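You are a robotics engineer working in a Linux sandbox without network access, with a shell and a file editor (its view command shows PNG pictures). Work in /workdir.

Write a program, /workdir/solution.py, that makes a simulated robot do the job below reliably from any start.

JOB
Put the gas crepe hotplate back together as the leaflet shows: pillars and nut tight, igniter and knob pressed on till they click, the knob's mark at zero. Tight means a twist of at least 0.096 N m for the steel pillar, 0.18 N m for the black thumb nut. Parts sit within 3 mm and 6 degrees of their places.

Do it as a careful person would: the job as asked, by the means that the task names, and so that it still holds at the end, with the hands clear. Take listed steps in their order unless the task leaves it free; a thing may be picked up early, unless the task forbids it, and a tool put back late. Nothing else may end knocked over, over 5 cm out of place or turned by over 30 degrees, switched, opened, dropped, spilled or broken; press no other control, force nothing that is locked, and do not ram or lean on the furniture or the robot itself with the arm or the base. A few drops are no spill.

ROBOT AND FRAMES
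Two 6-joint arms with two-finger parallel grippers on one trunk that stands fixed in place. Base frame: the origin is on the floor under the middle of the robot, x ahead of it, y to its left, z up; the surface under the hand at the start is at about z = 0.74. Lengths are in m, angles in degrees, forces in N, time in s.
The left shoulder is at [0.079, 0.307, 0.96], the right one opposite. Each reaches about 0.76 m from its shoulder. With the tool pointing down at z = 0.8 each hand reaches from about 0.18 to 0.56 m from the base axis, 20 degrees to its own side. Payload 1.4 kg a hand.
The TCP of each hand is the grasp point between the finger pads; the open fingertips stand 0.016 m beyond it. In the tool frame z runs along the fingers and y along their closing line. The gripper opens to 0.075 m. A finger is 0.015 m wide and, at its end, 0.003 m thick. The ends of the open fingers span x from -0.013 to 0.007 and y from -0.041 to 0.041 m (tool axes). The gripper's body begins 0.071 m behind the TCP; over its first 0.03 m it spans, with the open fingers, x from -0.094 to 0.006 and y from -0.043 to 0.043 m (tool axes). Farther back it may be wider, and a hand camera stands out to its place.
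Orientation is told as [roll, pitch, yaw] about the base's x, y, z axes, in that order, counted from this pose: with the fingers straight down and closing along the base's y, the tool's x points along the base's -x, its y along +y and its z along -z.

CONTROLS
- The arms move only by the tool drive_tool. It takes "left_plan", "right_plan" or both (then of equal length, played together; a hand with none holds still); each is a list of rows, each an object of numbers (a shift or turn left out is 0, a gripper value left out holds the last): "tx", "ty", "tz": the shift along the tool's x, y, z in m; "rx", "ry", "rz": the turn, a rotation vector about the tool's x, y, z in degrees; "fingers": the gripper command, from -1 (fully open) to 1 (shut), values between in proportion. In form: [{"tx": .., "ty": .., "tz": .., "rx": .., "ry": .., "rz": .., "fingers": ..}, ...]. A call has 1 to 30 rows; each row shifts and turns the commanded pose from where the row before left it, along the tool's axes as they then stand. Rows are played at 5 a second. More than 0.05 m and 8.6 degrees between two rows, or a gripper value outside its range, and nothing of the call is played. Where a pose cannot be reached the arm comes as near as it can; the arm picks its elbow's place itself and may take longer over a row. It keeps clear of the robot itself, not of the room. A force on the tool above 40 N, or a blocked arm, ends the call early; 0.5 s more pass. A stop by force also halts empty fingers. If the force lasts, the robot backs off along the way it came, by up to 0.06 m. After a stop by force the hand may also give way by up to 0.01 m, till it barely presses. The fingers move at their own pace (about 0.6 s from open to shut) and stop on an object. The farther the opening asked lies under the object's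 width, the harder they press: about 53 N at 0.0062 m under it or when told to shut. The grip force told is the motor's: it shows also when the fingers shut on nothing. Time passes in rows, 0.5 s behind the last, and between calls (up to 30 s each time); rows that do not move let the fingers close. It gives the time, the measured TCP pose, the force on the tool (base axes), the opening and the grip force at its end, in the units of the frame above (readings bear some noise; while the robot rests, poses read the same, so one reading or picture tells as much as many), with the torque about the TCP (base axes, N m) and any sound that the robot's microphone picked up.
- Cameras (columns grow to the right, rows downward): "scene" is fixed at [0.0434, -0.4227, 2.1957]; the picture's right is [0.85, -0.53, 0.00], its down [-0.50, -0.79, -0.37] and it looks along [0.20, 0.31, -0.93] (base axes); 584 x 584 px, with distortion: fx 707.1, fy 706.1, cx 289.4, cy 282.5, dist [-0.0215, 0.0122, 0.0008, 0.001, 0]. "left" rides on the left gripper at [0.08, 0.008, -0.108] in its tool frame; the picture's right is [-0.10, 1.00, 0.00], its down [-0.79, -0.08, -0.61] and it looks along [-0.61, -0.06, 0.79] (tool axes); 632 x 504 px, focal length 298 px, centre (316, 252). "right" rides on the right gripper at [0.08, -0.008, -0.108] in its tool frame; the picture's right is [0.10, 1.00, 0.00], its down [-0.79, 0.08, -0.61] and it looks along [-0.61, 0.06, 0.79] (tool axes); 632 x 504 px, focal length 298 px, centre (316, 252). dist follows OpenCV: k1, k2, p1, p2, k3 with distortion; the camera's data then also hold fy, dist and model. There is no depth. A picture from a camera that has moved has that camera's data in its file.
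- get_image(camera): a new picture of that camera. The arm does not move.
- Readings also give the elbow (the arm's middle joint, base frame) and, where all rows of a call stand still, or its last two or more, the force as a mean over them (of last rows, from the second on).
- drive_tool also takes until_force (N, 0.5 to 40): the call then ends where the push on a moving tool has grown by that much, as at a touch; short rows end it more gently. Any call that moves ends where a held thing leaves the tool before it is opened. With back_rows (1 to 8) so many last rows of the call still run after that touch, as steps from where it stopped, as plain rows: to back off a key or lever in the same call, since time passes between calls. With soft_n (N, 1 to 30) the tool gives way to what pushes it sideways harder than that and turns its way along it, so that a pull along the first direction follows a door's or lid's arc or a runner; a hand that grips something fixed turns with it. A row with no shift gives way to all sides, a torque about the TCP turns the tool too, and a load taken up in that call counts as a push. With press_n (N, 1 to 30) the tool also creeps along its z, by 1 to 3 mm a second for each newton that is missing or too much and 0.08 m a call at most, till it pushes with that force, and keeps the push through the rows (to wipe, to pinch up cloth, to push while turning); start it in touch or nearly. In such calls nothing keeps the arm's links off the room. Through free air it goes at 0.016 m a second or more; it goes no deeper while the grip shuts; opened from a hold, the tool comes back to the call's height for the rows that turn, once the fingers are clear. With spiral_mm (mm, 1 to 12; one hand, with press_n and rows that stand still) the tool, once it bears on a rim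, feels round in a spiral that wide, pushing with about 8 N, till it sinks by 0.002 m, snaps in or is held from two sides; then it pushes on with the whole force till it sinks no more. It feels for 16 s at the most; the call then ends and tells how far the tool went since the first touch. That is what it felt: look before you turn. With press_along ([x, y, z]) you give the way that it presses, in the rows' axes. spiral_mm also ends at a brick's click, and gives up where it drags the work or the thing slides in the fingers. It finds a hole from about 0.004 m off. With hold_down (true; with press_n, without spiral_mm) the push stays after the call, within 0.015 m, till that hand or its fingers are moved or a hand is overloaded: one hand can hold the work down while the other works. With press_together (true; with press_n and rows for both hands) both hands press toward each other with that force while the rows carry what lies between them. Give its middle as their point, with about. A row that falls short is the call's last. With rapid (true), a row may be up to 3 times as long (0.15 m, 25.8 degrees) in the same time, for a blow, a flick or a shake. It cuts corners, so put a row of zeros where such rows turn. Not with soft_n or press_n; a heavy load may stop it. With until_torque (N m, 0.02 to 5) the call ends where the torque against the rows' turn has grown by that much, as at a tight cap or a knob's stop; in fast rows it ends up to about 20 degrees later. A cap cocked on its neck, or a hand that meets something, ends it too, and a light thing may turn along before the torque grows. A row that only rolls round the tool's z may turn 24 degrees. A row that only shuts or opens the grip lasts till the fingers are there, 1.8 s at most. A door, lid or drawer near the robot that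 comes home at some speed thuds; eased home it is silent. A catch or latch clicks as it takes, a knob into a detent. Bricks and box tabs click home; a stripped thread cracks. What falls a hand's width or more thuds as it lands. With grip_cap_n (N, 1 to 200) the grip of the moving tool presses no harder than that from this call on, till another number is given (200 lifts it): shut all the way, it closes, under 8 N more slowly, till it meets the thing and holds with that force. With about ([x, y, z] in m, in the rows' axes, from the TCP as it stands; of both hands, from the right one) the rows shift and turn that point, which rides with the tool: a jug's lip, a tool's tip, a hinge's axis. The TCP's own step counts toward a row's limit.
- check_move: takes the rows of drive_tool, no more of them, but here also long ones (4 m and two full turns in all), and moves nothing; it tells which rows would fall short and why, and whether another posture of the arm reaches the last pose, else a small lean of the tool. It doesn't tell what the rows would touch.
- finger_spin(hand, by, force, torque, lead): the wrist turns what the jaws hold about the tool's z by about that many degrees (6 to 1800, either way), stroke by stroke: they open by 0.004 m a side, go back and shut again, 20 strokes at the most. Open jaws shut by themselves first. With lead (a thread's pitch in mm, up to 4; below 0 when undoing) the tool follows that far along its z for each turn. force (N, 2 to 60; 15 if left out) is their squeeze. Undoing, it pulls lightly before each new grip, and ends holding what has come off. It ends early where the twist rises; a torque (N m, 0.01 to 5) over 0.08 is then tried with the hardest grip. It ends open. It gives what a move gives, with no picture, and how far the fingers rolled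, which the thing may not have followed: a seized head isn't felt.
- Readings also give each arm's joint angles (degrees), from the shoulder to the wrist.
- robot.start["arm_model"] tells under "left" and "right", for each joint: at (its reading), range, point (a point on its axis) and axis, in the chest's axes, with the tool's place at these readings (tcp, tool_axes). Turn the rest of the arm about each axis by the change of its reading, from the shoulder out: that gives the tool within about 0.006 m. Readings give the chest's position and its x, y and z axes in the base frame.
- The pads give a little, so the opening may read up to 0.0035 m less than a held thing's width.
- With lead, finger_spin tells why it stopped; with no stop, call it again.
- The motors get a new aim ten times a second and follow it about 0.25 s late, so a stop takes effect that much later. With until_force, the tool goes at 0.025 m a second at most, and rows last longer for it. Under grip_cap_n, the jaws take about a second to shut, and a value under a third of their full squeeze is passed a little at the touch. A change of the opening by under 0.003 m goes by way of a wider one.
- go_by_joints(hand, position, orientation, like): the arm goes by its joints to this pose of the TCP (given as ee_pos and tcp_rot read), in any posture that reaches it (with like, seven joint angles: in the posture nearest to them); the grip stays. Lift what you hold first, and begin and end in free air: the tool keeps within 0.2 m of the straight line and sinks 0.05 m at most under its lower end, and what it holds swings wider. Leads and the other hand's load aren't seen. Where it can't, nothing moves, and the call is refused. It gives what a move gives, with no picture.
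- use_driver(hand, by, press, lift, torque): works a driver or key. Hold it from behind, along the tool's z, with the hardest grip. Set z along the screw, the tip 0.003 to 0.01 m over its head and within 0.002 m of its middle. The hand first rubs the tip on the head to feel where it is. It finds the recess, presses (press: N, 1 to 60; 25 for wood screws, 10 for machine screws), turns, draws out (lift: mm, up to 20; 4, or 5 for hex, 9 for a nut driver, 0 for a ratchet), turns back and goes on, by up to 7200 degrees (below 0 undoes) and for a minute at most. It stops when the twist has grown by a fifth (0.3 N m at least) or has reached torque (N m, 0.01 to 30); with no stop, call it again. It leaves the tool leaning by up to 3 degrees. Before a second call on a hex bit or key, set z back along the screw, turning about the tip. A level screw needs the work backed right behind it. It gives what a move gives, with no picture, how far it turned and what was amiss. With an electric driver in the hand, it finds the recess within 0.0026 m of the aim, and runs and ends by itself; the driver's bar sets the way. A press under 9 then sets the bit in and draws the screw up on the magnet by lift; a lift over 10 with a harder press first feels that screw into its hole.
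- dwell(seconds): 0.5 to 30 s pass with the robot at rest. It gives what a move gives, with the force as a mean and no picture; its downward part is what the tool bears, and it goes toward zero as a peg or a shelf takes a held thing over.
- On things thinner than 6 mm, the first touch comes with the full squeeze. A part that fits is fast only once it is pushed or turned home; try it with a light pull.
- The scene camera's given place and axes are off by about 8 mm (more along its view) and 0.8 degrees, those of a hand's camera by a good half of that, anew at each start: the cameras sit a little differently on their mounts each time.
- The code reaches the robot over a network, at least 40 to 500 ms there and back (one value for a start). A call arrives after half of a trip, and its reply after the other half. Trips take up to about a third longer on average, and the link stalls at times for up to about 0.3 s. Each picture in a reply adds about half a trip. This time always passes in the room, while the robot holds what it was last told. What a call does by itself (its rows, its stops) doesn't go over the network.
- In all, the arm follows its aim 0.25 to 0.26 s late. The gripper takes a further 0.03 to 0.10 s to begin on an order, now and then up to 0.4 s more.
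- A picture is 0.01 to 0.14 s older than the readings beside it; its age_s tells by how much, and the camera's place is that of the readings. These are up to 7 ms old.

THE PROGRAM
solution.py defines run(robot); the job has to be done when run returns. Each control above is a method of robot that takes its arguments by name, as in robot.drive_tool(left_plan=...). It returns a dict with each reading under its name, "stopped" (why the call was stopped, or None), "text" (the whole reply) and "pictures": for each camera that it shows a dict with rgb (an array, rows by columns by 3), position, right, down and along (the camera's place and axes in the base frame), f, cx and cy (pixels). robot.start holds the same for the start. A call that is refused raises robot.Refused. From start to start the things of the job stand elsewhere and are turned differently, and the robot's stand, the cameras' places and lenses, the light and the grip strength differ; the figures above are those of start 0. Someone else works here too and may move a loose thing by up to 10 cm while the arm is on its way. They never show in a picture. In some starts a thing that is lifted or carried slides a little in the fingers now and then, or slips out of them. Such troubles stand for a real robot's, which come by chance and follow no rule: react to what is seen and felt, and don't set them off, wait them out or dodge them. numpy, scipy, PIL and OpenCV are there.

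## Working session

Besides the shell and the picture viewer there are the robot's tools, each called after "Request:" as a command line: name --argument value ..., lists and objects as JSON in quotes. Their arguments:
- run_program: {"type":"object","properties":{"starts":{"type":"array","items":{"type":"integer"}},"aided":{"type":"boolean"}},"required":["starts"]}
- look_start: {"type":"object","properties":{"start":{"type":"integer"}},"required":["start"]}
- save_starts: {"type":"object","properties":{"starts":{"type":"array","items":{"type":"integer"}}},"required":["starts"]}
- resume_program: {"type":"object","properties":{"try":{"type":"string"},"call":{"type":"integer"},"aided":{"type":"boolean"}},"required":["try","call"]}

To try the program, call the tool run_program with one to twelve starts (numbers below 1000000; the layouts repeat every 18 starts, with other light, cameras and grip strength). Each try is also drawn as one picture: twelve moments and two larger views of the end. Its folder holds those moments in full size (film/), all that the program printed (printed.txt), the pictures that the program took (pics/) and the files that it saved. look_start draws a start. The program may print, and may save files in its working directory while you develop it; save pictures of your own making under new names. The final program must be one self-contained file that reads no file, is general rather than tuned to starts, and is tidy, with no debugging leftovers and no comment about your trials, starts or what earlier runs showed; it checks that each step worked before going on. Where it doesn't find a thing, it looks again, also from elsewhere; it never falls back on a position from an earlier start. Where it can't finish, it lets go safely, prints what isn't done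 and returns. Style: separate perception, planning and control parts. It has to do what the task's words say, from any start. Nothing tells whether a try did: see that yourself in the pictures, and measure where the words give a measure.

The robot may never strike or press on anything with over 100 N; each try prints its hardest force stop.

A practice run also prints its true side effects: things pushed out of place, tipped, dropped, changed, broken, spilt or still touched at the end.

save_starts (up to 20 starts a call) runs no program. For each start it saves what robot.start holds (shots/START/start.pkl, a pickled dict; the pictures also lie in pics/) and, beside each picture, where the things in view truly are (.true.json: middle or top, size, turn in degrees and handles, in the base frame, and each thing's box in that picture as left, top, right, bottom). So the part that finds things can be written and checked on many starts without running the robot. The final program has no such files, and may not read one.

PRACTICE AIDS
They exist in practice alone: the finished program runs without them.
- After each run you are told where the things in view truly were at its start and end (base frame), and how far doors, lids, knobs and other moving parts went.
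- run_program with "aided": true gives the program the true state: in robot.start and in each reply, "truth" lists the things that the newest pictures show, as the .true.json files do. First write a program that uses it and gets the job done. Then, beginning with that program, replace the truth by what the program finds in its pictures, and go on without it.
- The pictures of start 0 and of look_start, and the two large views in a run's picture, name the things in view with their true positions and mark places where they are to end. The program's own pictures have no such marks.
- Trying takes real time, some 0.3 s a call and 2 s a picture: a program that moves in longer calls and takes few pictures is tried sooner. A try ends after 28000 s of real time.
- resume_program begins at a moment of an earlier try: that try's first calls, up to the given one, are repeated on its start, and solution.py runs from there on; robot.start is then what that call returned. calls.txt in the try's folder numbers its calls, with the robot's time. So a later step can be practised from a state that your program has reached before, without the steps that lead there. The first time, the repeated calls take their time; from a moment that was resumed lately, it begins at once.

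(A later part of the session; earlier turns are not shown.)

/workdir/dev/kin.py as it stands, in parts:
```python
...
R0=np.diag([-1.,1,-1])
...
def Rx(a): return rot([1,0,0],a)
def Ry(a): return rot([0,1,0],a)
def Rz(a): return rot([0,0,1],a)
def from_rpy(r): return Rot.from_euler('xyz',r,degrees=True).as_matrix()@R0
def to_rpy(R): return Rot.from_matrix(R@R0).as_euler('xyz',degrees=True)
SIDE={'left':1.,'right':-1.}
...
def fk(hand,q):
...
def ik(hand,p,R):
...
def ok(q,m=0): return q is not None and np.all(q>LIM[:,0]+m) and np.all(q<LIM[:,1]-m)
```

View /workdir/view/a.png

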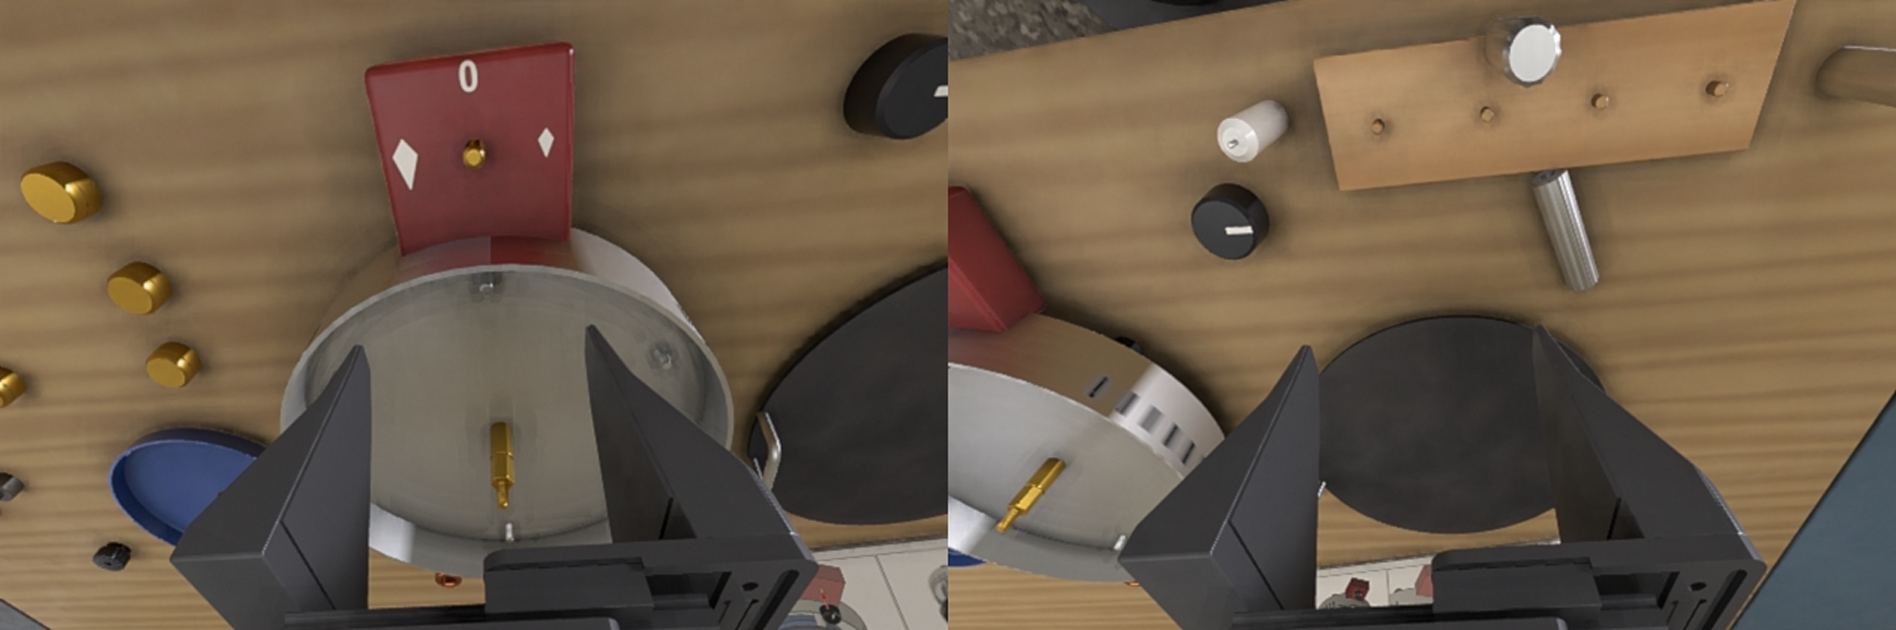

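View /workdir/runs/003_start0/film.png

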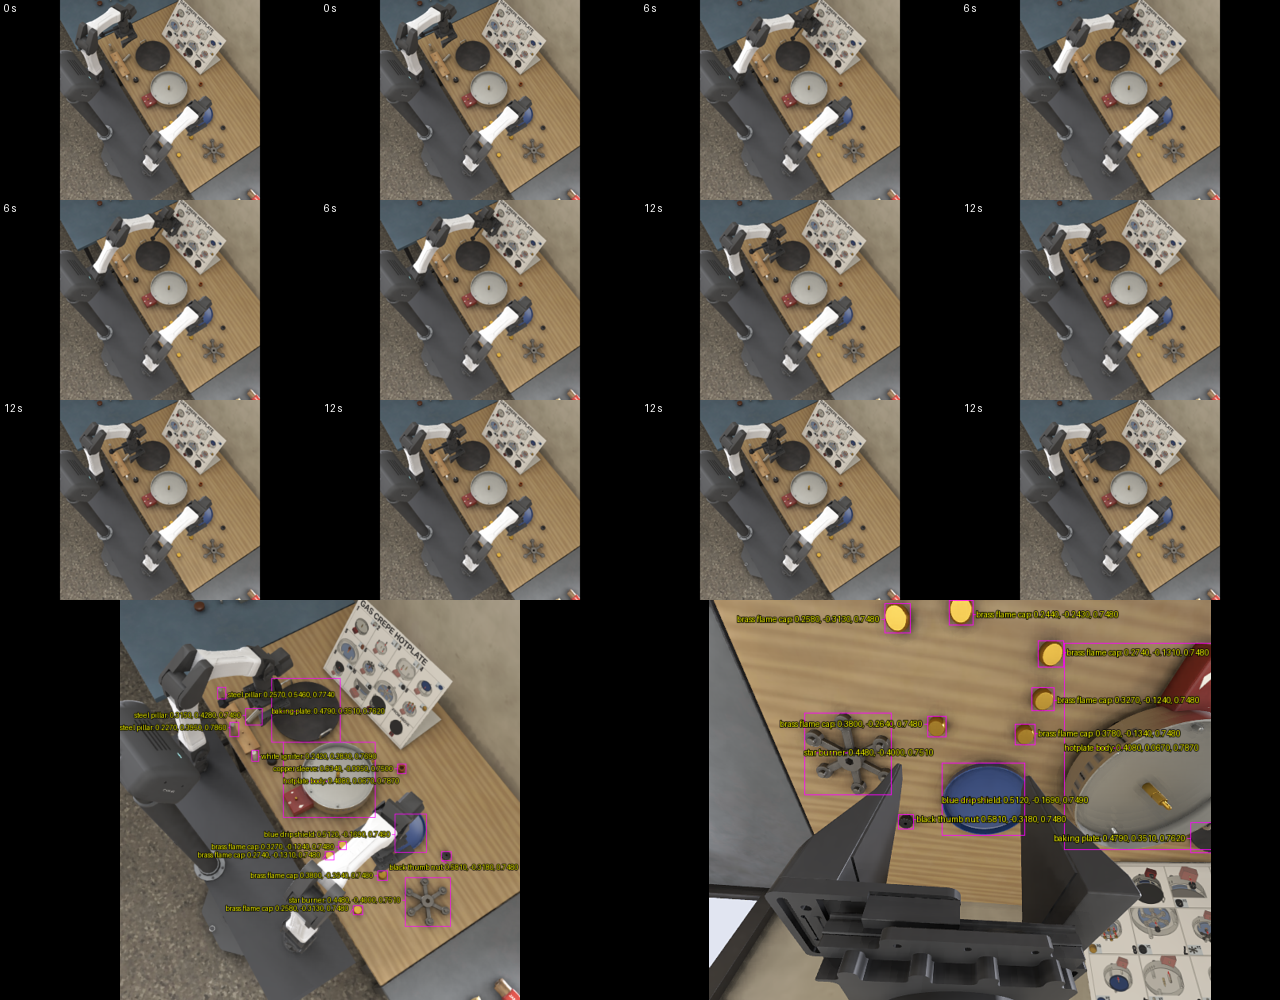

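```bash
cd /workdir/dev && cat > pnp0.py <<'EOF'
import pickle,json,numpy as np
from kin import *
from scipy.optimize import least_squares
np.set_printoptions(precision=1,suppress=True,linewidth=150)
def pts(t):
    n=t['name'];c=np.array(t['centre']);s=t['size']
    a=np.linspace(0,6.283,48);r=(s[0]+s[1])/4
    if n=='blue drip shield': 
        return np.vstack([np.c_[.079*np.cos(a),.079*np.sin(a),0*a+z] for z in(-.009,.009)])+c
    return np.vstack([np.c_[r*np.cos(a),r*np.sin(a),0*a+z] for z in(-s[2]/2,s[2]/2)])+c
for h in ('right','left'):
 for s in range(18):
    d=pickle.load(open(f'../shots/{s}/start.pkl','rb')); p=d['pictures'][h]
    T=[t for t in json.load(open(f'../shots/{s}/pics/000_{h}.true.json'))['things'] if 'box' in t and t['tilt']==0 and t['name'] in('brass flame cap','copper sleeve','black thumb nut','steel pillar','white igniter','gas knob') and min(t['box'])>1 and t['box'][2]<630]
    if len(T)<4: continue
    C=np.array([p['right'],p['down'],p['along']]).T
    R=from_rpy(d[h+'_tcp_rot']); tcp=np.array(d[h+'_ee_pos'])
    def res(x):
        D=Rot.from_rotvec(x[:3]).as_matrix(); Cc=D@C; o=tcp+x[3:]+D@(p['position']-tcp)
        r=[]
        for t in T:
            q=(pts(t)-o)@Cc; uv=q[:,:2]/q[:,2:]*p['f']+[p['cx'],p['cy']]
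            r+=list((uv.min(0)+uv.max(0))/2-(np.array(t['box'][:2])+t['box'][2:])/2)
        return np.r_[r,x[3:]*30]
    o=least_squares(res,np.zeros(6))
    print(h,s,len(T),'rot',np.degrees(o.x[:3]),'tcp',o.x[3:]*1000,'rms %.2f'%np.sqrt(np.mean(o.fun**2)),'q1',d[h+'_joint angles'][0])
EOF
python3 pnp0.py
```

```text
right 0 6 rot [-0.8 -1.4  0.2] tcp [ 2.9 -4.6 -0. ] rms 0.27 q1 12.9
right 1 7 rot [-1.1  0.5  1. ] tcp [ 8.8  1.7 -6.6] rms 0.23 q1 43.9
right 2 9 rot [-1.   0.6  2.8] tcp [-3.9 -2.7  3.8] rms 0.18 q1 5.9
right 3 7 rot [ 3.3  0.7 -3.5] tcp [ 0.8 -3.9 -7.7] rms 0.84 q1 13.2
right 4 6 rot [ 2.1 -0.3  1.5] tcp [ 0.7 -0.1 -2.3] rms 1.07 q1 6.5
right 5 5 rot [-0.6  1.9 -1.1] tcp [-3.8 -5.3  2.2] rms 0.19 q1 30.9
right 6 7 rot [-1.5  0.7  0.9] tcp [ 1.4 -6.4 -1.2] rms 0.14 q1 42.9
right 7 5 rot [-1.4 -0.3 -1. ] tcp [  8.9   2.3 -11. ] rms 0.21 q1 32.9
right 8 7 rot [ 0.5 -0.6  1.7] tcp [-4.4 -1.7 -0.3] rms 0.19 q1 16.0
right 9 7 rot [1.2 0.5 3.5] tcp [-3.5  0.4  0.4] rms 0.16 q1 10.2
right 10 8 rot [ 1.4 -1.  -3.8] tcp [ 4.3  4.  -5.2] rms 0.48 q1 14.3
right 11 8 rot [-1.7  1.9  3. ] tcp [ 7.8 -1.3 -6.9] rms 1.26 q1 29.1
right 12 7 rot [ 2.3  1.3 -1.2] tcp [-1.8 -1.1 -1.3] rms 0.27 q1 34.0
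right 13 8 rot [-2.5  4.1  1.5] tcp [-0.8  3.7  8.8] rms 0.32 q1 -6.5
right 14 7 rot [-1.2  0.6  3.8] tcp [ 3.7 -1.8 -6. ] rms 0.12 q1 28.3
right 15 8 rot [ 0.3  1.9 -1.8] tcp [-4.7 -0.7  5.8] rms 0.22 q1 3.6
right 16 6 rot [-1.  -0.4 -0.4] tcp [-3.1 -2.9 -1.6] rms 0.15 q1 -28.9
right 17 6 rot [-7.5  4.2 -6.7] tcp [ 0.5 28.2 13. ] rms 1.27 q1 6.0
left 0 4 rot [-2.4 -0.1 -1.9] tcp [0.5 4.3 4.5] rms 0.09 q1 -21.9
left 1 7 rot [ 2.1  4.2 -1.2] tcp [-0.   2.4  0. ] rms 0.16 q1 11.5
left 3 8 rot [-1.2  0.   1.4] tcp [ 4.  -1.1  5.1] rms 0.32 q1 42.7
left 4 6 rot [-2.5  6.1 -1. ] tcp [9.5 0.6 3.8] rms 0.93 q1 -16.2
left 5 7 rot [0.4 1.3 4.5] tcp [-3.4 -4.1  0.3] rms 0.99 q1 33.5
left 6 6 rot [-2.5 -0.2  5.1] tcp [7.1 0.7 8.7] rms 0.51 q1 -39.5
left 7 4 rot [ 0.1 -1.9  2.4] tcp [-6.5 -2.3 -4.8] rms 0.15 q1 30.6
left 10 5 rot [-2.8 -0.8 -0. ] tcp [13.9  7.7 -6.9] rms 0.22 q1 -20.1
left 11 7 rot [ 0.3  1.6 -0.5] tcp [ 5.1  1.6 -3.3] rms 0.25 q1 32.0
left 12 5 rot [-0.6 -2.7  2.1] tcp [-0.9 -4.5  6.9] rms 0.31 q1 12.7
left 13 10 rot [ 2.  -0.1  1.3] tcp [8.2 4.  3. ] rms 2.07 q1 48.4
left 14 9 rot [-0.4  4.2 -0.5] tcp [-1.9  3.   3.7] rms 0.28 q1 31.5
left 15 8 rot [-2.3 -2.9  0.5] tcp [-2.1 -8.3  1. ] rms 0.20 q1 44.2
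left 16 6 rot [ 0.   0.4 -0.2] tcp [5.  8.4 1.3] rms 0.65 q1 26.4
left 17 5 rot [-1.2  3.6  0.8] tcp [ 7.6 -0.6  2.4] rms 0.27 q1 -12.9
```

```bash
cd /workdir/dev && df -h /workdir | tail -1; cat > rec.py <<'EOF'
import pickle, time as _time
class Rec:
    """development wrapper: logs every call and reply"""
    def __init__(s,robot):
        s._r=robot; s.start=robot.start; s.Refused=robot.Refused; s._f=open('log.pkl','wb'); s.n=0
        s._put('start',{},robot.start)
    def _put(s,name,kw,r):
        r=dict(r); r.pop('arm_model',None)
        import cv2
        r['pictures']={c:{**p,'rgb':cv2.imencode('.png',p['rgb'])[1]} for c,p in r.get('pictures',{}).items()}
        pickle.dump((s.n,name,kw,r,_time.time()),s._f); s._f.flush()
    def note(s,**kw): s._put('note',kw,{})
    def __getattr__(s,name):
        f=getattr(s._r,name)
        def g(**kw):
            s.n+=1
            r=f(**kw); s._put(name,kw,r); return r
        return g
EOF
cat > load.py <<'EOF'
import pickle,cv2,glob,numpy as np
def load(run,pics=True):
    p=glob.glob(f'/workdir/runs/{run}*/log.pkl')[0]; out=[]
    with open(p,'rb') as f:
        while True:
            try: n,name,kw,r,t=pickle.load(f)
            except Exception: break
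            if pics:
                for c in r['pictures'].values(): c['rgb']=cv2.imdecode(c['rgb'],1)
            out.append((n,name,kw,r,t))
    return out
EOF
cat > ex2.py <<'EOF'
def run(robot):
    robot=Rec(robot)
    np.set_printoptions(precision=1,suppress=True,linewidth=150)
    rng=np.random.default_rng(0)
    h='right'; n=0
    while n<36:
        p=np.array([rng.uniform(.2,.42),rng.uniform(-.42,-.06),rng.uniform(.87,.98)])
        rpy=[rng.uniform(-12,12),rng.uniform(-25,15),rng.uniform(-50,50)]
        if n>24: rpy[2]=rng.uniform(-110,110)
        if not ok(ik(h,p,from_rpy(rpy)),4): continue
        R=from_rpy(rpy); o=p+R@[.08,0,-.108]; a=R@[-.45,0,.89]; hit=o+a*(.75-o[2])/a[2]
        if np.linalg.norm(hit[:2]-[.33,-.2])>.12: continue
        try: r=robot.go_by_joints(hand=h,position=list(p),orientation=rpy)
        except robot.Refused: continue
        robot.get_image(camera=h); n+=1
    p=np.array([.36,-.15,.88]); r=robot.go_by_joints(hand=h,position=list(p),orientation=[0,0,0])
    def show(tag,r): print(tag,r['time_s'],(np.array(r[h+'_ee_pos'])-p)*1000,r[h+'_tcp_rot'],r[h+'_wrist_force'],r[h+'_moment'])
    show('go',r)
    show('zero',robot.drive_tool(right_plan=[{}]*3))
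    for ax in ('ty','tx','tz'):
        for st in [.002]*5+[-.002]*8+[.003]:
            show(f'{ax} {st}',robot.drive_tool(right_plan=[{ax:st}]))
EOF
cat kin.py rec.py ex2.py > ../solution.py
```

```text
/dev/vda        252G  1.5G   80G   2% /
```

Request:
run_program --starts '[0]' --aided true

```text
start 0: the program ran to its end; ended at 97 s after 119 calls; force stops 0; side effects: none; picture: runs/004_start0/film.png
truly, at the start (base frame, m): hotplate body middle [0.408, 0.067, 0.787], turned -92.0 degrees; blue drip shield middle [0.512, -0.169, 0.749], turned -88.0 degrees; copper sleeve middle [0.634, -0.005, 0.75], turned 78.0 degrees; star burner middle [0.448, -0.4, 0.751], turned -59.0 degrees; brass flame cap middle [0.327, -0.124, 0.748], turned -176.0 degrees; brass flame cap middle [0.38, -0.264, 0.748], turned -52.0 degrees; brass flame cap middle [0.258, -0.313, 0.748], turned -155.0 degrees; brass flame cap middle [0.378, -0.134, 0.748], turned 66.0 degrees; brass flame cap middle [0.244, -0.243, 0.748], turned -178.0 degrees; brass flame cap middle [0.274, -0.131, 0.748], turned 90.0 degrees; baking plate middle [0.479, 0.351, 0.762], turned -86.0 degrees; steel pillar middle [0.257, 0.546, 0.774], turned -48.0 degrees; steel pillar middle [0.315, 0.428, 0.749], turned 110.0 degrees; steel pillar middle [0.227, 0.395, 0.786], turned 112.0 degrees; white igniter middle [0.242, 0.283, 0.769], turned -87.0 degrees; black thumb nut middle [0.581, -0.318, 0.748], turned -3.0 degrees
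truly, at the end (base frame, m): hotplate body middle [0.408, 0.067, 0.787], turned -92.0 degrees; blue drip shield middle [0.512, -0.169, 0.749], turned -88.0 degrees; copper sleeve middle [0.634, -0.005, 0.75], turned 78.0 degrees; star burner middle [0.448, -0.4, 0.751], turned -59.0 degrees; brass flame cap middle [0.327, -0.124, 0.748], turned -176.0 degrees; brass flame cap middle [0.38, -0.264, 0.748], turned -52.0 degrees; brass flame cap middle [0.258, -0.313, 0.748], turned -155.0 degrees; brass flame cap middle [0.378, -0.134, 0.748], turned 66.0 degrees; brass flame cap middle [0.244, -0.243, 0.748], turned -178.0 degrees; brass flame cap middle [0.274, -0.131, 0.748], turned 90.0 degrees; baking plate middle [0.479, 0.351, 0.762], turned -86.0 degrees; steel pillar middle [0.257, 0.546, 0.774], turned -48.0 degrees; steel pillar middle [0.315, 0.428, 0.749], turned 110.0 degrees; steel pillar middle [0.227, 0.395, 0.786], turned 112.0 degrees; white igniter middle [0.242, 0.283, 0.769], turned -87.0 degrees; black thumb nut middle [0.581, -0.318, 0.748], turned -3.0 degrees
.003 72.3 [-2.2 -2.6 -1.7] [0.0, 0.6, -0.1] [2.3, 1.0, -0.6] [0.04, 0.03, 0.0]
tx 0.002 73.2 [-2.9 -2.8 -1. ] [0.1, 0.5, 0.0] [1.1, 1.0, 0.5] [0.02, 0.02, -0.05]
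tx 0.002 74.1 [-5.  -3.3 -0.5] [0.1, 0.5, 0.0] [1.9, 0.6, -0.2] [0.04, 0.03, 0.0]
tx 0.002 75.0 [-6.6 -3.  -1. ] [0.0, 0.6, 0.0] [1.1, 0.7, 0.4] [0.01, 0.04, 0.03]
tx 0.002 75.9 [-8.9 -3.5 -1.3] [0.0, 0.6, 0.0] [5.1, 1.4, 0.3] [0.0, 0.07, 0.0]
tx 0.002 76.8 [-11.   -3.6  -0.5] [0.0, 0.7, 0.0] [1.1, 1.0, -0.8] [0.01, 0.05, 0.03]
tx -0.002 77.7 [-10.7  -4.1  -0.6] [0.0, 0.7, -0.1] [-0.8, 0.0, -0.7] [-0.01, 0.04, 0.03]
tx -0.002 78.5 [-8.8 -3.   0.7] [0.1, 0.3, -0.1] [-1.4, -0.6, -0.4] [0.03, 0.03, -0.01]
tx -0.002 79.5 [-5.4 -2.4  1.8] [0.3, 0.0, -0.2] [-1.7, -0.4, 0.2] [0.02, -0.02, -0.05]
tx -0.002 80.3 [-3.9 -3.   1.2] [0.3, 0.0, -0.2] [-2.0, -0.6, -0.6] [0.05, 0.04, -0.05]
tx -0.002 81.2 [-1.4 -1.9  0.9] [0.3, -0.2, -0.2] [-1.4, -0.8, 0.2] [0.03, -0.01, -0.01]
tx -0.002 82.2 [ 1.1 -1.5  0.5] [0.4, -0.2, -0.2] [-1.6, -0.1, -0.1] [0.02, 0.0, -0.02]
tx -0.002 83.2 [ 3.3 -0.9  0.4] [0.4, -0.3, -0.3] [-1.9, -0.4, -0.3] [0.04, -0.04, -0.05]
tx -0.002 84.1 [ 4.9 -1.1  1.1] [0.4, -0.2, -0.3] [-1.1, -0.6, -0.8] [0.03, -0.03, -0.06]
tx 0.003 85.0 [ 3.4 -1.5 -0.1] [0.3, 0.0, -0.2] [-0.5, -0.1, 0.2] [0.06, 0.0, -0.01]
tz 0.002 85.9 [ 2.5 -2.2 -1.4] [0.2, 0.1, -0.2] [-0.4, 0.0, 0.0] [0.02, 0.03, -0.02]
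tz 0.002 86.8 [ 2.1 -2.3 -2. ] [0.2, 0.2, -0.2] [0.0, 0.0, 0.2] [0.03, 0.03, -0.01]
tz 0.002 87.6 [ 2.6 -1.7 -2.7] [0.3, -0.1, -0.2] [-0.1, -0.4, -0.2] [-0.02, 0.04, -0.02]
tz 0.002 88.5 [ 2.8 -1.4 -4.9] [0.3, -0.1, -0.1] [-0.5, 0.5, 1.7] [-0.02, 0.04, -0.01]
tz 0.002 89.4 [ 2.7 -1.4 -7.3] [0.3, -0.1, -0.1] [0.3, -0.3, 0.6] [-0.03, 0.05, 0.02]
tz -0.002 90.2 [ 2.6 -1.6 -7.1] [0.3, -0.1, -0.2] [-1.4, -1.3, 0.1] [0.04, -0.01, 0.0]
tz -0.002 91.1 [ 2.9 -1.7 -5.6] [0.3, -0.1, -0.2] [-1.8, -0.8, -1.0] [0.04, -0.04, -0.01]
tz -0.002 92.0 [ 2.4 -1.4 -5.1] [0.2, 0.1, -0.1] [-0.2, -0.9, -0.5] [0.01, -0.04, 0.02]
tz -0.002 92.9 [ 2.1 -2.1 -3.9] [0.2, 0.2, -0.2] [0.6, 0.4, 0.1] [0.06, -0.04, -0.03]
tz -0.002 93.8 [ 2.3 -1.1 -2.3] [0.2, 0.2, -0.1] [1.1, 0.8, -0.1] [0.03, 0.0, 0.02]
tz -0.002 94.7 [ 1.6 -2.1 -1.8] [0.1, 0.5, -0.1] [-0.5, -1.0, -1.4] [0.03, -0.03, 0.0]
tz -0.002 95.5 [ 1.6 -2.   0.7] [0.1, 0.4, -0.1] [-0.4, -0.2, -0.7] [0.03, 0.02, -0.01]
tz -0.002 96.4 [ 1.5 -3.   2.6] [0.0, 0.5, -0.2] [-0.4, 0.6, -3.7] [0.06, -0.08, -0.07]
tz 0.003 97.3 [ 2.4 -2.3  1.8] [0.1, 0.4, -0.1] [1.7, 0.7, 0.5] [0.04, 0.02, 0.01]
```

```bash
cd /workdir/dev && head -17 ../runs/004_start0/printed.txt; cat > pnp1.py <<'EOF'
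import sys,pickle,numpy as np
from kin import *
from load import load
from scipy.optimize import least_squares
np.set_printoptions(precision=1,suppress=True,linewidth=150)
def pts(t):
    n=t['name'];c=np.array(t['centre']);s=t['size']
    a=np.linspace(0,6.283,48);r=(s[0]+s[1])/4
    return np.vstack([np.c_[r*np.cos(a),r*np.sin(a),0*a+z] for z in(-s[2]/2,s[2]/2)])+c
L=load(sys.argv[1],False)
import collections
dt=collections.defaultdict(list)
for a,b in zip(L,L[1:]): dt[b[1]].append(b[4]-a[4])
print({k:(np.mean(v),len(v)) for k,v in dt.items()}, L[-1][4]-L[0][4])
out=[]
for i,(n,name,kw,r,t) in enumerate(L):
    if name!='get_image': continue
    h=kw['camera']; d=L[i-1][3]; p=r['pictures'][h]
    if n==2: print(type(r['truth']), str(r['truth'])[:400])
    tr=r['truth']; tr=tr['things'] if 'things' in tr else tr
    T=[t for t in tr if 'box' in t and t['tilt']==0 and t['name'] in('brass flame cap','copper sleeve','black thumb nut','steel pillar','white igniter','gas knob') and min(t['box'])>1 and t['box'][2]<630]
    if len(T)<5: continue
    C=np.array([p['right'],p['down'],p['along']]).T
    R=from_rpy(d[h+'_tcp_rot']); tcp=np.array(d[h+'_ee_pos'])
    def res(x):
        D=Rot.from_rotvec(x[:3]).as_matrix(); Cc=D@C; o=tcp+x[3:]+D@(p['position']-tcp)
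        r=[]
        for t in T:
            q=(pts(t)-o)@Cc; uv=q[:,:2]/q[:,2:]*p['f']+[p['cx'],p['cy']]
            r+=list((uv.min(0)+uv.max(0))/2-(np.array(t['box'][:2])+t['box'][2:])/2)
        return np.r_[r,x[3:]*10]
    o=least_squares(res,np.zeros(6),loss='soft_l1',f_scale=.5)
    q=np.delete(d[h+'_joint angles'],2)
    print(n,len(T),'rot',np.degrees(o.x[:3]),'tool',R.T@np.degrees(o.x[:3]),'tcp',o.x[3:]*1000,'rms %.2f'%np.sqrt(np.mean(o.fun**2)),q.round(0))
EOF
python3 pnp1.py 004
```

```text
go 58.6 [0.5 1.1 2.4] [0.3, -0.3, -0.4] [-2.8, -1.0, 1.0] [0.03, 0.04, -0.03]
zero 59.9 [0.2 1.8 2.6] [0.4, -0.2, -0.3] [-1.3, -0.6, -0.1] [0.04, 0.0, 0.01]
ty 0.002 60.8 [-0.8  2.7  2.3] [0.3, -0.1, -0.2] [-4.6, -1.3, -0.6] [0.04, -0.03, 0.01]
ty 0.002 61.7 [-1.1  3.6  1.6] [0.3, 0.0, -0.1] [-1.2, 0.0, -0.5] [0.05, -0.01, 0.02]
ty 0.002 62.6 [-0.3  6.3  1. ] [0.3, -0.1, -0.1] [-2.0, -1.7, 0.7] [0.02, 0.01, 0.03]
ty 0.002 63.5 [-0.1  8.4  1.8] [0.4, -0.1, 0.0] [-4.1, -1.8, -0.9] [0.04, -0.04, 0.05]
ty 0.002 64.3 [ 0.5 10.2  1.6] [0.4, -0.2, 0.0] [-0.9, -1.5, -0.3] [0.02, -0.01, 0.04]
ty -0.002 65.3 [0.7 9.3 1.7] [0.4, -0.2, -0.1] [-1.3, 0.0, 0.5] [0.01, -0.01, 0.0]
ty -0.002 66.2 [0.8 8.8 1.4] [0.4, -0.2, -0.2] [0.6, -0.2, 0.0] [0.06, 0.01, -0.02]
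ty -0.002 67.0 [-1.1  6.3 -0.2] [0.2, 0.2, -0.2] [-0.2, 0.8, 0.1] [0.08, 0.02, -0.01]
ty -0.002 68.0 [-1.2  3.7 -0.9] [0.1, 0.4, -0.3] [0.9, 1.2, -1.9] [0.03, 0.0, -0.01]
ty -0.002 68.8 [-0.6  1.5 -1.3] [0.1, 0.5, -0.3] [0.1, 0.9, 0.8] [-0.01, 0.04, -0.04]
ty -0.002 69.7 [-2.  -0.7 -1.6] [0.0, 0.6, -0.3] [4.8, 2.2, 1.1] [0.0, 0.05, -0.01]
ty -0.002 70.6 [-1.5 -1.8 -2.2] [0.0, 0.6, -0.3] [2.1, 0.5, 1.2] [0.03, 0.05, -0.02]
ty -0.002 71.5 [-1.7 -3.8 -2. ] [0.0, 0.6, -0.2] [2.5, 1.1, -0.8] [-0.02, 0.0, -0.01]
ty 0.003 72.3 [-2.2 -2.6 -1.7] [0.0, 0.6, -0.1] [2.3, 1.0, -0.6] [0.04, 0.03, 0.0]
tx 0.002 73.2 [-2.9 -2.8 -1. ] [0.1, 0.5, 0.0] [1.1, 1.0, 0.5] [0.02, 0.02, -0.05]
{'go_by_joints': (np.float64(1.2383187268231366), 37), 'get_image': (np.float64(1.56126379304462), 36), 'drive_tool': (np.float64(0.9543632684751998), 43)} 143.06090998649597
<class 'list'> [{'name': 'hotplate body', 'centre': [0.408, 0.067, 0.787], 'size': [0.232, 0.32, 0.094], 'yaw': -92.0, 'tilt': 0, 'foot_top_z': [0.74, 0.834]}, {'name': 'blue drip shield', 'centre': [0.512, -0.169, 0.749], 'size': [0.16, 0.156, 0.018], 'yaw': -88.0, 'tilt': 0, 'foot_top_z': [0.74, 0.758]}, {'name': 'copper sleeve', 'centre': [0.634, -0.005, 0.75], 'size': [0.025, 0.024, 0.02], 'yaw': 78.0, 'tilt
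```

```bash
cd /workdir/dev && ls ../runs/004_start0/pics | head -12; python3 -c "
from load import load
L=load('004',False)
r=L[2][3]; print(r.keys()); print([ (t['name'],list(t.keys())[6:]) for t in r['truth']]); print(L[1][3].keys()); print(len(L[0][3]['truth']), L[0][3]['truth'][0]); print({k:v for k,v in r['pictures']['right'].items() if k!='rgb'})
"
```

```text
000_left.json
000_left.png
000_right.json
000_right.png
000_scene.json
000_scene.png
002_right.json
002_right.png
004_right.json
004_right.png
006_right.json
006_right.png
dict_keys(['stopped', 'text', 'taken', 'truth', 'pictures'])
[('hotplate body', []), ('blue drip shield', []), ('copper sleeve', []), ('star burner', []), ('brass flame cap', []), ('brass flame cap', []), ('brass flame cap', []), ('brass flame cap', []), ('brass flame cap', []), ('brass flame cap', []), ('baking plate', []), ('steel pillar', []), ('steel pillar', []), ('steel pillar', []), ('white igniter', []), ('black thumb nut', [])]
dict_keys(['stopped', 'text', 'time_s', 'left_ee_pos', 'left_tcp_rot', 'left_wrist_force', 'left_moment', 'left_width', 'left_gripper_force', 'left_joint angles', 'left_elbow', 'right_ee_pos', 'right_tcp_rot', 'right_wrist_force', 'right_moment', 'right_width', 'right_gripper_force', 'right_joint angles', 'right_elbow', 'chest position', 'chest axes', 'truth', 'pictures'])
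16 {'name': 'hotplate body', 'centre': [0.408, 0.067, 0.787], 'size': [0.232, 0.32, 0.094], 'yaw': -92.0, 'tilt': 0, 'foot_top_z': [0.74, 0.834]}
{'position': array([ 0.2708, -0.1256,  1.0439]), 'right': array([0.6993, 0.689 , 0.1905]), 'down': array([ 0.5294, -0.6783,  0.5097]), 'along': array([ 0.4803, -0.2556, -0.839 ]), 'f': 297.5, 'cx': 316.0, 'cy': 252.0, 'age_s': 0.109}
```

```bash
cd /workdir/dev && python3 -c "
from load import *
L=[r['pictures']['right']['rgb'] for n,name,kw,r,t in load('004') if name=='get_image']
m=np.vstack([np.hstack([L[i][:340] for i in (0,5,9)]),np.hstack([L[i][:340] for i in (14,27,33)])])
cv2.imwrite('../view/a.png',m[...,::-1])
"
```

```text
(no output)
```

View /workdir/view/a.png

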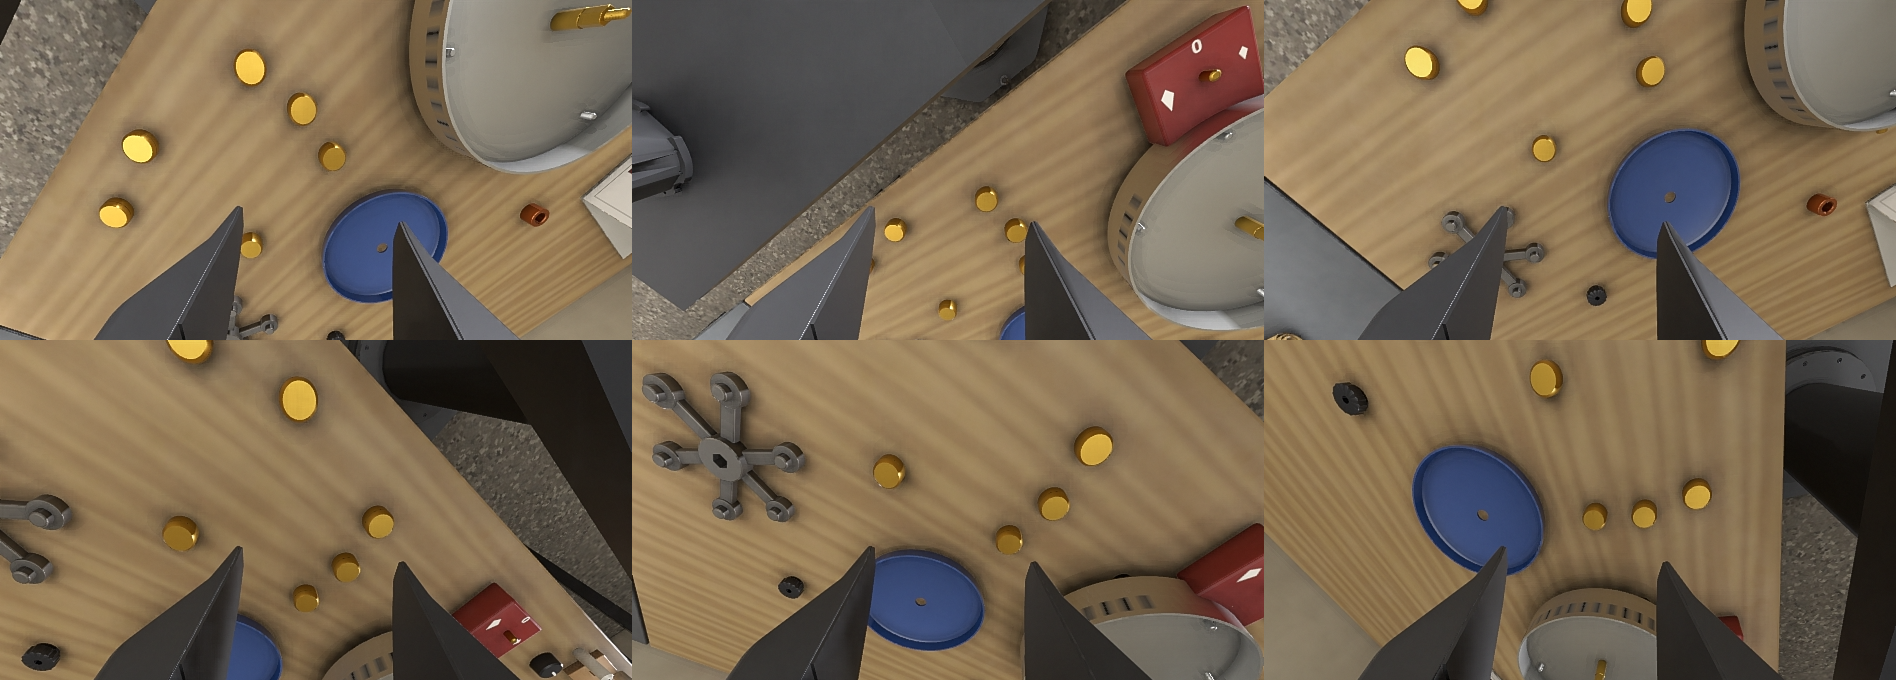

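```bash
cd /workdir/dev && cat > pnp1.py <<'EOF'
import sys,pickle,numpy as np,cv2
from kin import *
from load import load
from scipy.optimize import least_squares, linear_sum_assignment
np.set_printoptions(precision=1,suppress=True,linewidth=150)
a=np.linspace(0,6.283,48)
def pts(t):
    c=np.array(t['centre']);s=t['size']; c[2]=np.mean(t['foot_top_z'])
    r=(s[0]+s[1])/4
    return np.vstack([np.c_[r*np.cos(a),r*np.sin(a),0*a+z] for z in(-s[2]/2,s[2]/2)])+c
def cen(uv):
    m=cv2.moments(cv2.convexHull(uv.astype(np.float32))); return np.array([m['m10'],m['m01']])/m['m00'],m['m00']
def blobs(rgb):
    f=cv2.GaussianBlur(rgb.astype(np.float32),(0,0),.6)+8
    f=cv2.resize(f,None,fx=3,fy=3,interpolation=cv2.INTER_LINEAR)
    ratio=f[...,2]/f[...,0]
    tab=np.median(ratio[:600][(ratio[:600]<.75)&(ratio[:600]>.4)])
    m=((ratio<tab*.72)&(f[...,1]/f[...,0]>.25)).astype(np.uint8)
    out=[]
    for c in cv2.findContours(m,cv2.RETR_EXTERNAL,cv2.CHAIN_APPROX_NONE)[0]:
        if cv2.contourArea(c)<900: continue
        c=(c[:,0]+.5)/3
        if c.min()<1 or c[:,0].max()>630: continue
        out.append(cen(c))
    return out
def solve(run):
  L=load(run); out=[]
  T=[t for t in L[0][3]['truth'] if t['name'] in('brass flame cap','copper sleeve')]
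  for i,(n,name,kw,r,t) in enumerate(L):
    if name!='get_image': continue
    h=kw['camera']; d=L[i-1][3]; p=r['pictures'][h]
    C=np.array([p['right'],p['down'],p['along']]).T
    R=from_rpy(d[h+'_tcp_rot']); tcp=np.array(d[h+'_ee_pos'])
    B=blobs(p['rgb'])
    def pr(x,t):
        D=Rot.from_rotvec(x[:3]).as_matrix(); Cc=D@C; o=tcp+x[3:]+D@(p['position']-tcp)
        q=(pts(t)-o)@Cc; return cen(q[:,:2]/np.maximum(q[:,2:],.01)*p['f']+[p['cx'],p['cy']])
    x=np.zeros(6)
    for it,g in enumerate((22,10,3)):
        P=[pr(x,t) for t in T]; M=[]
        for t,(c,A) in zip(T,P):
            for b,Ab in B:
                if np.linalg.norm(b-c)<g and .8<Ab/A<1.15: M.append((t,b))
        if len(M)<4: break
        res=lambda x:np.r_[np.concatenate([pr(x,t)[0]-b for t,b in M]),x[3:]*(60,20,5)[it]]
        o=least_squares(res,x,loss='soft_l1',f_scale=.5,diff_step=None,x_scale=.01,jac=lambda x:np.array([(res(x+e*1e-3)-res(x-e*1e-3))/2e-3 for e in np.eye(6)]).T); x=o.x
    else:
        q=np.delete(d[h+'_joint angles'],2)
        out.append((h,q,R,tcp,p,M,x))
        print(n,len(M),'rot',np.degrees(o.x[:3]),'tool',R.T@np.degrees(o.x[:3]),'tcp',o.x[3:]*1000,'rms %.2f'%np.sqrt(np.mean(o.fun**2)),q.round(0))
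  return out
if __name__=='__main__': pickle.dump(solve(sys.argv[1]),open(f'/tmp/pnp{sys.argv[1]}.pkl','wb'))
EOF
python3 pnp1.py 004
```

```text
2 7 rot [-1.1 -1.  -0.1] tool [-0.1 -1.5 -0.2] tcp [ 0.6 -4.9 -0.7] rms 0.20 [ 14.   6. 112.  56.  79.  65.]
4 4 rot [-1.  -2.2  0.3] tool [ 1.5 -1.9  0.1] tcp [ 2.4 -1.3  0.5] rms 0.15 [ 16.   3. 127.  52.  99.   1.]
6 6 rot [-2.1 -1.1  0.5] tool [ 2.4 -0.4 -0.5] tcp [ 3.1 -1.8 -0.4] rms 0.17 [  0.  15.  89.  81.  80. -15.]
8 4 rot [-1.9 -1.   0.2] tool [ 1.5 -1.6 -0.5] tcp [ 1.3 -1.7  1. ] rms 0.21 [ -1.  12. 113.  50.  86.  18.]
10 6 rot [-0.6 -2.1  0.3] tool [-0.1 -2.2 -0.2] tcp [ 0.1 -0.3  0.3] rms 0.19 [35. 16. 87. 78. 93. 52.]
12 5 rot [-0.9 -2.1  0.5] tool [-0.7 -2.2 -0.3] tcp [ 1.3 -0.8 -2. ] rms 0.18 [ 33.   2. 111.  76.  82.  75.]
14 5 rot [-0.1 -1.8  0.1] tool [-0.7 -1.6 -0.2] tcp [ 0.2 -1.6  1.5] rms 0.14 [ 46.  -2. 110.  64.  93.  73.]
16 6 rot [-0.3 -2.3  0.7] tool [-1.5 -1.8 -0.4] tcp [ 0.7 -3.  -1. ] rms 0.14 [ 31.  -2. 118.  76.  89.  79.]
18 4 rot [-0.4 -0.9  0.7] tool [ 0.7 -0.8 -0.6] tcp [ 6.1 -3.2 -2.3] rms 0.20 [15. 31. 85. 72. 91.  2.]
22 4 rot [-2.3 -1.4  0.2] tool [ 1.  -2.4 -0.3] tcp [ 0.5 -2.3 -2. ] rms 0.10 [-2. 27. 77. 82. 78. 35.]
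24 4 rot [-1.3 -2.1  0.2] tool [ 2.4 -0.4 -0.5] tcp [3.4 0.1 0.3] rms 0.14 [ 26.  -9. 133.  54.  80. -23.]
26 6 rot [-1.  -1.5  0.7] tool [-0.1 -1.8 -0.7] tcp [ 1.6 -0.8 -1.6] rms 0.19 [16. 39. 66. 81. 82. 56.]
28 6 rot [-0.5 -1.2  0.4] tool [-0.1 -1.3 -0.4] tcp [ 3.8 -3.1 -0. ] rms 0.30 [22. 28. 76. 82. 87. 49.]
32 5 rot [-1.7 -1.9  0.7] tool [ 2.5 -0.6 -0.7] tcp [ 3.6  0.2 -0.4] rms 0.14 [ 18.  14. 113.  58.  81. -15.]
34 5 rot [-2.5 -1.8  0.2] tool [ 3.1 -0.2 -0.4] tcp [2.  3.4 2.2] rms 0.23 [ 15.  28.  93.  58.  84. -18.]
36 4 rot [-0.5 -2.2  0.4] tool [-1.  -2.  -0.5] tcp [ 0.2 -3.9 -1.5] rms 0.13 [ 31.   5. 114.  66.  80.  71.]
38 6 rot [-0.2 -1.6 -0.3] tool [-0.1 -1.7  0.2] tcp [ 1.7 -1.6  3.2] rms 0.18 [ 40. -16. 127.  52. 104.  52.]
40 5 rot [-1.5 -2.   0.5] tool [ 0.2 -2.5 -0.1] tcp [ 1.3 -4.7 -2.4] rms 0.24 [  1.  23. 106.  66.  89.  34.]
42 5 rot [-0.5 -2.3  0.6] tool [ 0.9 -2.1 -0.6] tcp [ 2.9 -5.9 -4.2] rms 0.13 [ 18.   5. 105.  83.  82.  11.]
44 4 rot [-1.4 -1.7 -0.2] tool [ 1.7 -1.4 -0.1] tcp [ 3.  -0.2  0.5] rms 0.11 [ 26.  16. 108.  47.  89.  14.]
46 5 rot [-0.1 -2.6  0.6] tool [ 1.  -2.4 -0. ] tcp [ 2.8 -1.5 -2.6] rms 0.12 [ 34.  15. 100.  80.  93.  16.]
48 6 rot [-0.4 -1.4 -0.2] tool [-0.4 -1.4  0.3] tcp [ 2.1 -1.5  2.1] rms 0.18 [ 35.  10. 105.  60. 104.  69.]
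50 7 rot [-0.5 -1.7  0. ] tool [-0.6 -1.7  0.1] tcp [ 0.8 -0.6  2.2] rms 0.20 [ 32. -17. 124.  65. 105.  68.]
52 7 rot [-0.5 -1.7  0.3] tool [-0.5 -1.7  0. ] tcp [ 2.6 -0.9  0. ] rms 0.25 [ 32.  21. 100.  67.  98.  63.]
54 7 rot [-0.3 -1.8  0. ] tool [-0.7 -1.7  0.2] tcp [ 1.  -0.6  1.3] rms 0.18 [ 45.  -9. 116.  72. 103.  76.]
56 6 rot [-1.5 -1.3  0.2] tool [ 0.8 -1.8 -0.2] tcp [ 1.8 -3.4  0.2] rms 0.25 [  7.  10. 110.  60.  86.  32.]
58 5 rot [-1.8 -1.8  0. ] tool [ 2.4 -0.9 -0.1] tcp [2.2 2.1 2.1] rms 0.24 [ 22.  13. 107.  58.  94.  -3.]
60 7 rot [-0.9 -2.7  0.2] tool [2.8 0.6 0.2] tcp [2.4 5.9 0.9] rms 0.17 [ 34.   2. 105.  77.  97. -48.]
62 4 rot [-2.1 -1.7  0. ] tool [ 1.7  2.1 -0.5] tcp [0.9 0.1 2.9] rms 0.07 [ -6.  20. 104.  56.  73. -93.]
64 7 rot [-1.  -2.1  0.6] tool [ 1.9  1.3 -0.4] tcp [3.  5.1 0.4] rms 0.20 [ 22.  31.  78.  79.  89. -74.]
66 6 rot [ 0.1 -1.8  0.4] tool [-1.9 -0.3  0. ] tcp [ 1.  -1.   1.5] rms 0.20 [ 31.  12. 104.  76.  99. 112.]
68 6 rot [-1.3 -1.5  0. ] tool [ 1.2 -1.6 -0.3] tcp [ 1.7 -3.8  1.6] rms 0.15 [ 10. -30. 132.  66.  90.  14.]
71 4 rot [ 1.1 -0.9  0.6] tool [ 0.3 -1.5 -0.3] tcp [ 6.8 -4.7  1.8] rms 0.14 [ 32.   7. 106.  60.  97. -33.]
73 7 rot [-0.5 -1.4  0.1] tool [-0.8 -1.3 -0. ] tcp [ 0.3 -1.3  2.1] rms 0.24 [ 30.  -0. 117.  57. 101.  80.]
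75 4 rot [-2.9 -0.8  0.2] tool [ 1.  -2.8  0.2] tcp [ 3.8  0.5 -1.2] rms 0.26 [ 5. 21. 95. 73. 89. 61.]
```

```bash
cd /workdir/dev && cat > fit1.py <<'EOF'
import sys,pickle,numpy as np,cv2
from kin import *
from pnp1 import pts,cen
from scipy.optimize import least_squares
np.set_printoptions(precision=2,suppress=True,linewidth=150)
D=pickle.load(open(f'/tmp/pnp{sys.argv[1]}.pkl','rb'))
keys=sorted({tuple(t['centre']) for d in D for t,b in d[5]})
# fixed offset between the blob centre and the projected middle
obs=[]
for h,q,R,tcp,p,M,x in D:
    C=np.array([p['right'],p['down'],p['along']]).T
    Dm=Rot.from_rotvec(x[:3]).as_matrix(); Cc=Dm@C; o=tcp+x[3:]+Dm@(p['position']-tcp)
    ob=[]
    for t,b in M:
        P=pts(t); qq=(P-o)@Cc; c=cen(qq[:,:2]/qq[:,2:]*p['f']+[p['cx'],p['cy']])[0]
        m=P.reshape(2,48,3)[:,:47].mean((0,1)); qq=(m-o)@Cc
        ob.append((keys.index(tuple(t['centre'])),m,b-c+qq[:2]/qq[2]*p['f']))
    obs.append(ob)
Cm=np.mean([d[2].T@np.array([d[4]['right'],d[4]['down'],d[4]['along']]).T for d in D],0)
om=np.mean([d[2].T@(d[4]['position']-d[3]) for d in D],0)
print(Cm.round(5).tolist(),om.round(5).tolist(), Rot.from_matrix(Cm).as_euler('ZYX',degrees=True))
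Q=[]
for h,q,R,tcp,p,M,x in D:
    C=np.array([p['right'],p['down'],p['along']]).T
    Rr=Rot.from_matrix(C@Cm.T).as_matrix(); Q.append(ik(h,p['position']-Rr@om,Rr))
print('ik vs read',np.std([a-d[1] for a,d in zip(Q,D)],0))
def model(name,x,h,q):
    if name=='joint': return fk(h,q+x[:6])
    if name=='joint+sag':
        a=np.radians([q[1],q[1]+q[2]-90,q[1]+q[2]+q[3]-180]); p,R=fk(h,q)
        r=np.hypot(p[0]-.06,p[1]-SIDE[h]*.3)
        dq=x[:6]+[0,x[6]*(r-.3)/.3,x[7]*(np.cos(a[1])-1),x[8]*np.sin(a[2]),x[9]*np.sin(np.radians(q[4]-90)),0]
        return fk(h,q+dq)
    if name=='rotonly':
        p,R=fk(h,q); _,R2=fk(h,q+x[:6]); return p,R2
    if name=='both':
        p,R=fk(h,q+x[6:12]); _,R2=fk(h,q+x[:6]); return p,R2
for name,n in (('joint',6),('joint+sag',10),('rotonly',6),('both',12)):
    def res(x):
        mr=Rot.from_rotvec(np.radians(x[n:n+3])).as_matrix(); mt=x[n+3:n+6]/1000; dl=x[n+9:].reshape(-1,2)/1000; fs=x[n+6:n+9]
        r=[]
        for (h,_,R,tcp,p,M,_),q,ob in zip(D,Q,obs):
            pp,RR=model(name,x,h,q); Cc=RR@mr@Cm; o=pp+RR@(om+mt)
            for k,m,b in ob:
                qq=(m+np.r_[dl[k],0]-o)@Cc; r+=list(qq[:2]/qq[2]*(p['f']+fs[0])+fs[1:]-b)
        return np.r_[r,dl.ravel()*1000/.3*.2,x[:n]*.05,x[n:n+3]*.5,mt*50,fs*.1]
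    o=least_squares(res,np.zeros(n+9+2*len(keys)),loss='soft_l1',f_scale=.5)
    N=2*sum(map(len,obs))
    print(name,'rms %.2f'%np.sqrt(np.mean(o.fun[:N]**2)),o.x[:n],'mount',o.x[n:n+6],'f,c',o.x[n+6:n+9])
EOF
python3 fit1.py 004
```

```text
[[0.09663, -0.7872, -0.60907], [0.99533, 0.07609, 0.05958], [-0.00056, -0.61198, 0.79087]] [0.07978, -0.00789, -0.1085] [ 84.45   0.03 -37.73]
ik vs read [0.06 0.09 0.1  0.08 0.05 0.07]
joint rms 0.84 [ 0.71  0.25  1.04 -2.34  1.51  0.29] mount [ 0.29  0.37  0.02 -5.   -0.57 -5.27] f,c [-4.29  0.28 -0.72]
joint+sag rms 0.75 [ 0.79 -0.42  1.09 -1.95  1.56  0.31  0.56  0.01 -0.81 -0.43] mount [ 0.22  0.4   0.01 -4.63 -0.26 -1.51] f,c [-2.75  0.9  -0.91]
rotonly rms 1.27 [ 0.37 -0.74 -0.74 -0.74  1.73  0.31] mount [ 0.48  0.35  0.01 -3.83  0.   -5.6 ] f,c [1.61 0.07 2.69]
both rms 0.79 [ 0.45 -0.43 -0.43 -0.43  1.58  0.03  0.88  0.4   0.96 -2.    1.72 -5.72] mount [ 0.29  0.74 -0.05 -6.68  4.33 -4.59] f,c [-5.37  0.55 -1.54]
```

```bash
cd /workdir/dev && cat > ex3.py <<'EOF'
def run(robot):
    robot=Rec(robot)
    T=robot.start['truth']
    def pos(n): return np.array([t['centre'] for t in T if t['name']==n][0])
    def look(h,pt,dist,pitch,dyaw,zmin=.87,ang=20,roll=0):
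        s=SIDE[h]; az=np.degrees(np.arctan2(pt[1]-s*.3,pt[0]-.06))
        R=Rz(az+dyaw)@Ry(pitch)@Rx(roll)@R0
        a=np.radians(ang); d=R@[-np.sin(a),0,np.cos(a)]
        p=pt-d*dist-R@[.08,0,-.108]
        if p[2]<zmin: p=p-d*(zmin-p[2])/-d[2]
        if not ok(ik(h,p,R),2): print('no ik',h,pt,dist,pitch,dyaw); return
        try: robot.go_by_joints(hand=h,position=list(p),orientation=list(to_rpy(R)))
        except robot.Refused as e: print('refused',h,pt,dist,pitch,dyaw); return
        robot.dwell(seconds=.5)
        robot.get_image(camera=h)
    b=pos('hotplate body')+[.02,0,-.01]
    for h in ('left','right'):
        s=SIDE[h]
        for dist,pitch,dyaw,off in ((.3,-10,0,-.03),(.26,-15,40,-.03),(.26,-15,-40,-.03),(.22,0,-s*75,-.03),(.22,0,s*70,-.03),(.24,-35,0,-.02),(.2,-15,-s*30,.04),(.2,5,0,-.12),(.22,-20,s*35,0)):
            look(h,b+[off,0,0],dist,pitch,dyaw)
        look(h,b+[-.15,0,0],.1,0,s*30,zmin=.83,ang=30)
        robot.go_by_joints(hand=h,position=[.3,s*.3,.93],orientation=[0,0,0])
        if h=='left':
            look(h,np.array([.27,.42,.76]),.22,0,0)
            look(h,np.array([.27,.36,.76]),.22,-20,50)
            look(h,pos('baking plate'),.3,-10,0)
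            look(h,pos('baking plate'),.26,-30,-30)
            robot.go_by_joints(hand=h,position=[.3,s*.35,.95],orientation=[0,0,0])
        else:
            look(h,pos('blue drip shield'),.17,-10,0,zmin=.81)
            look(h,pos('blue drip shield'),.17,-40,0,zmin=.81)
            look(h,pos('black thumb nut'),.12,-30,0,zmin=.79,ang=28)
            look(h,pos('star burner'),.15,0,0,zmin=.8)
            look(h,pos('star burner'),.15,-40,0,zmin=.8)
            robot.go_by_joints(hand=h,position=[.5,-.42,.85],orientation=[0,-20,0])
            for f in (-.5,0,.5,1):
                robot.drive_tool(right_plan=[{'fingers':f}]*2); robot.get_image(camera=h)
EOF
cat kin.py rec.py ex3.py > ../solution.py
```

```text
(no output)
```

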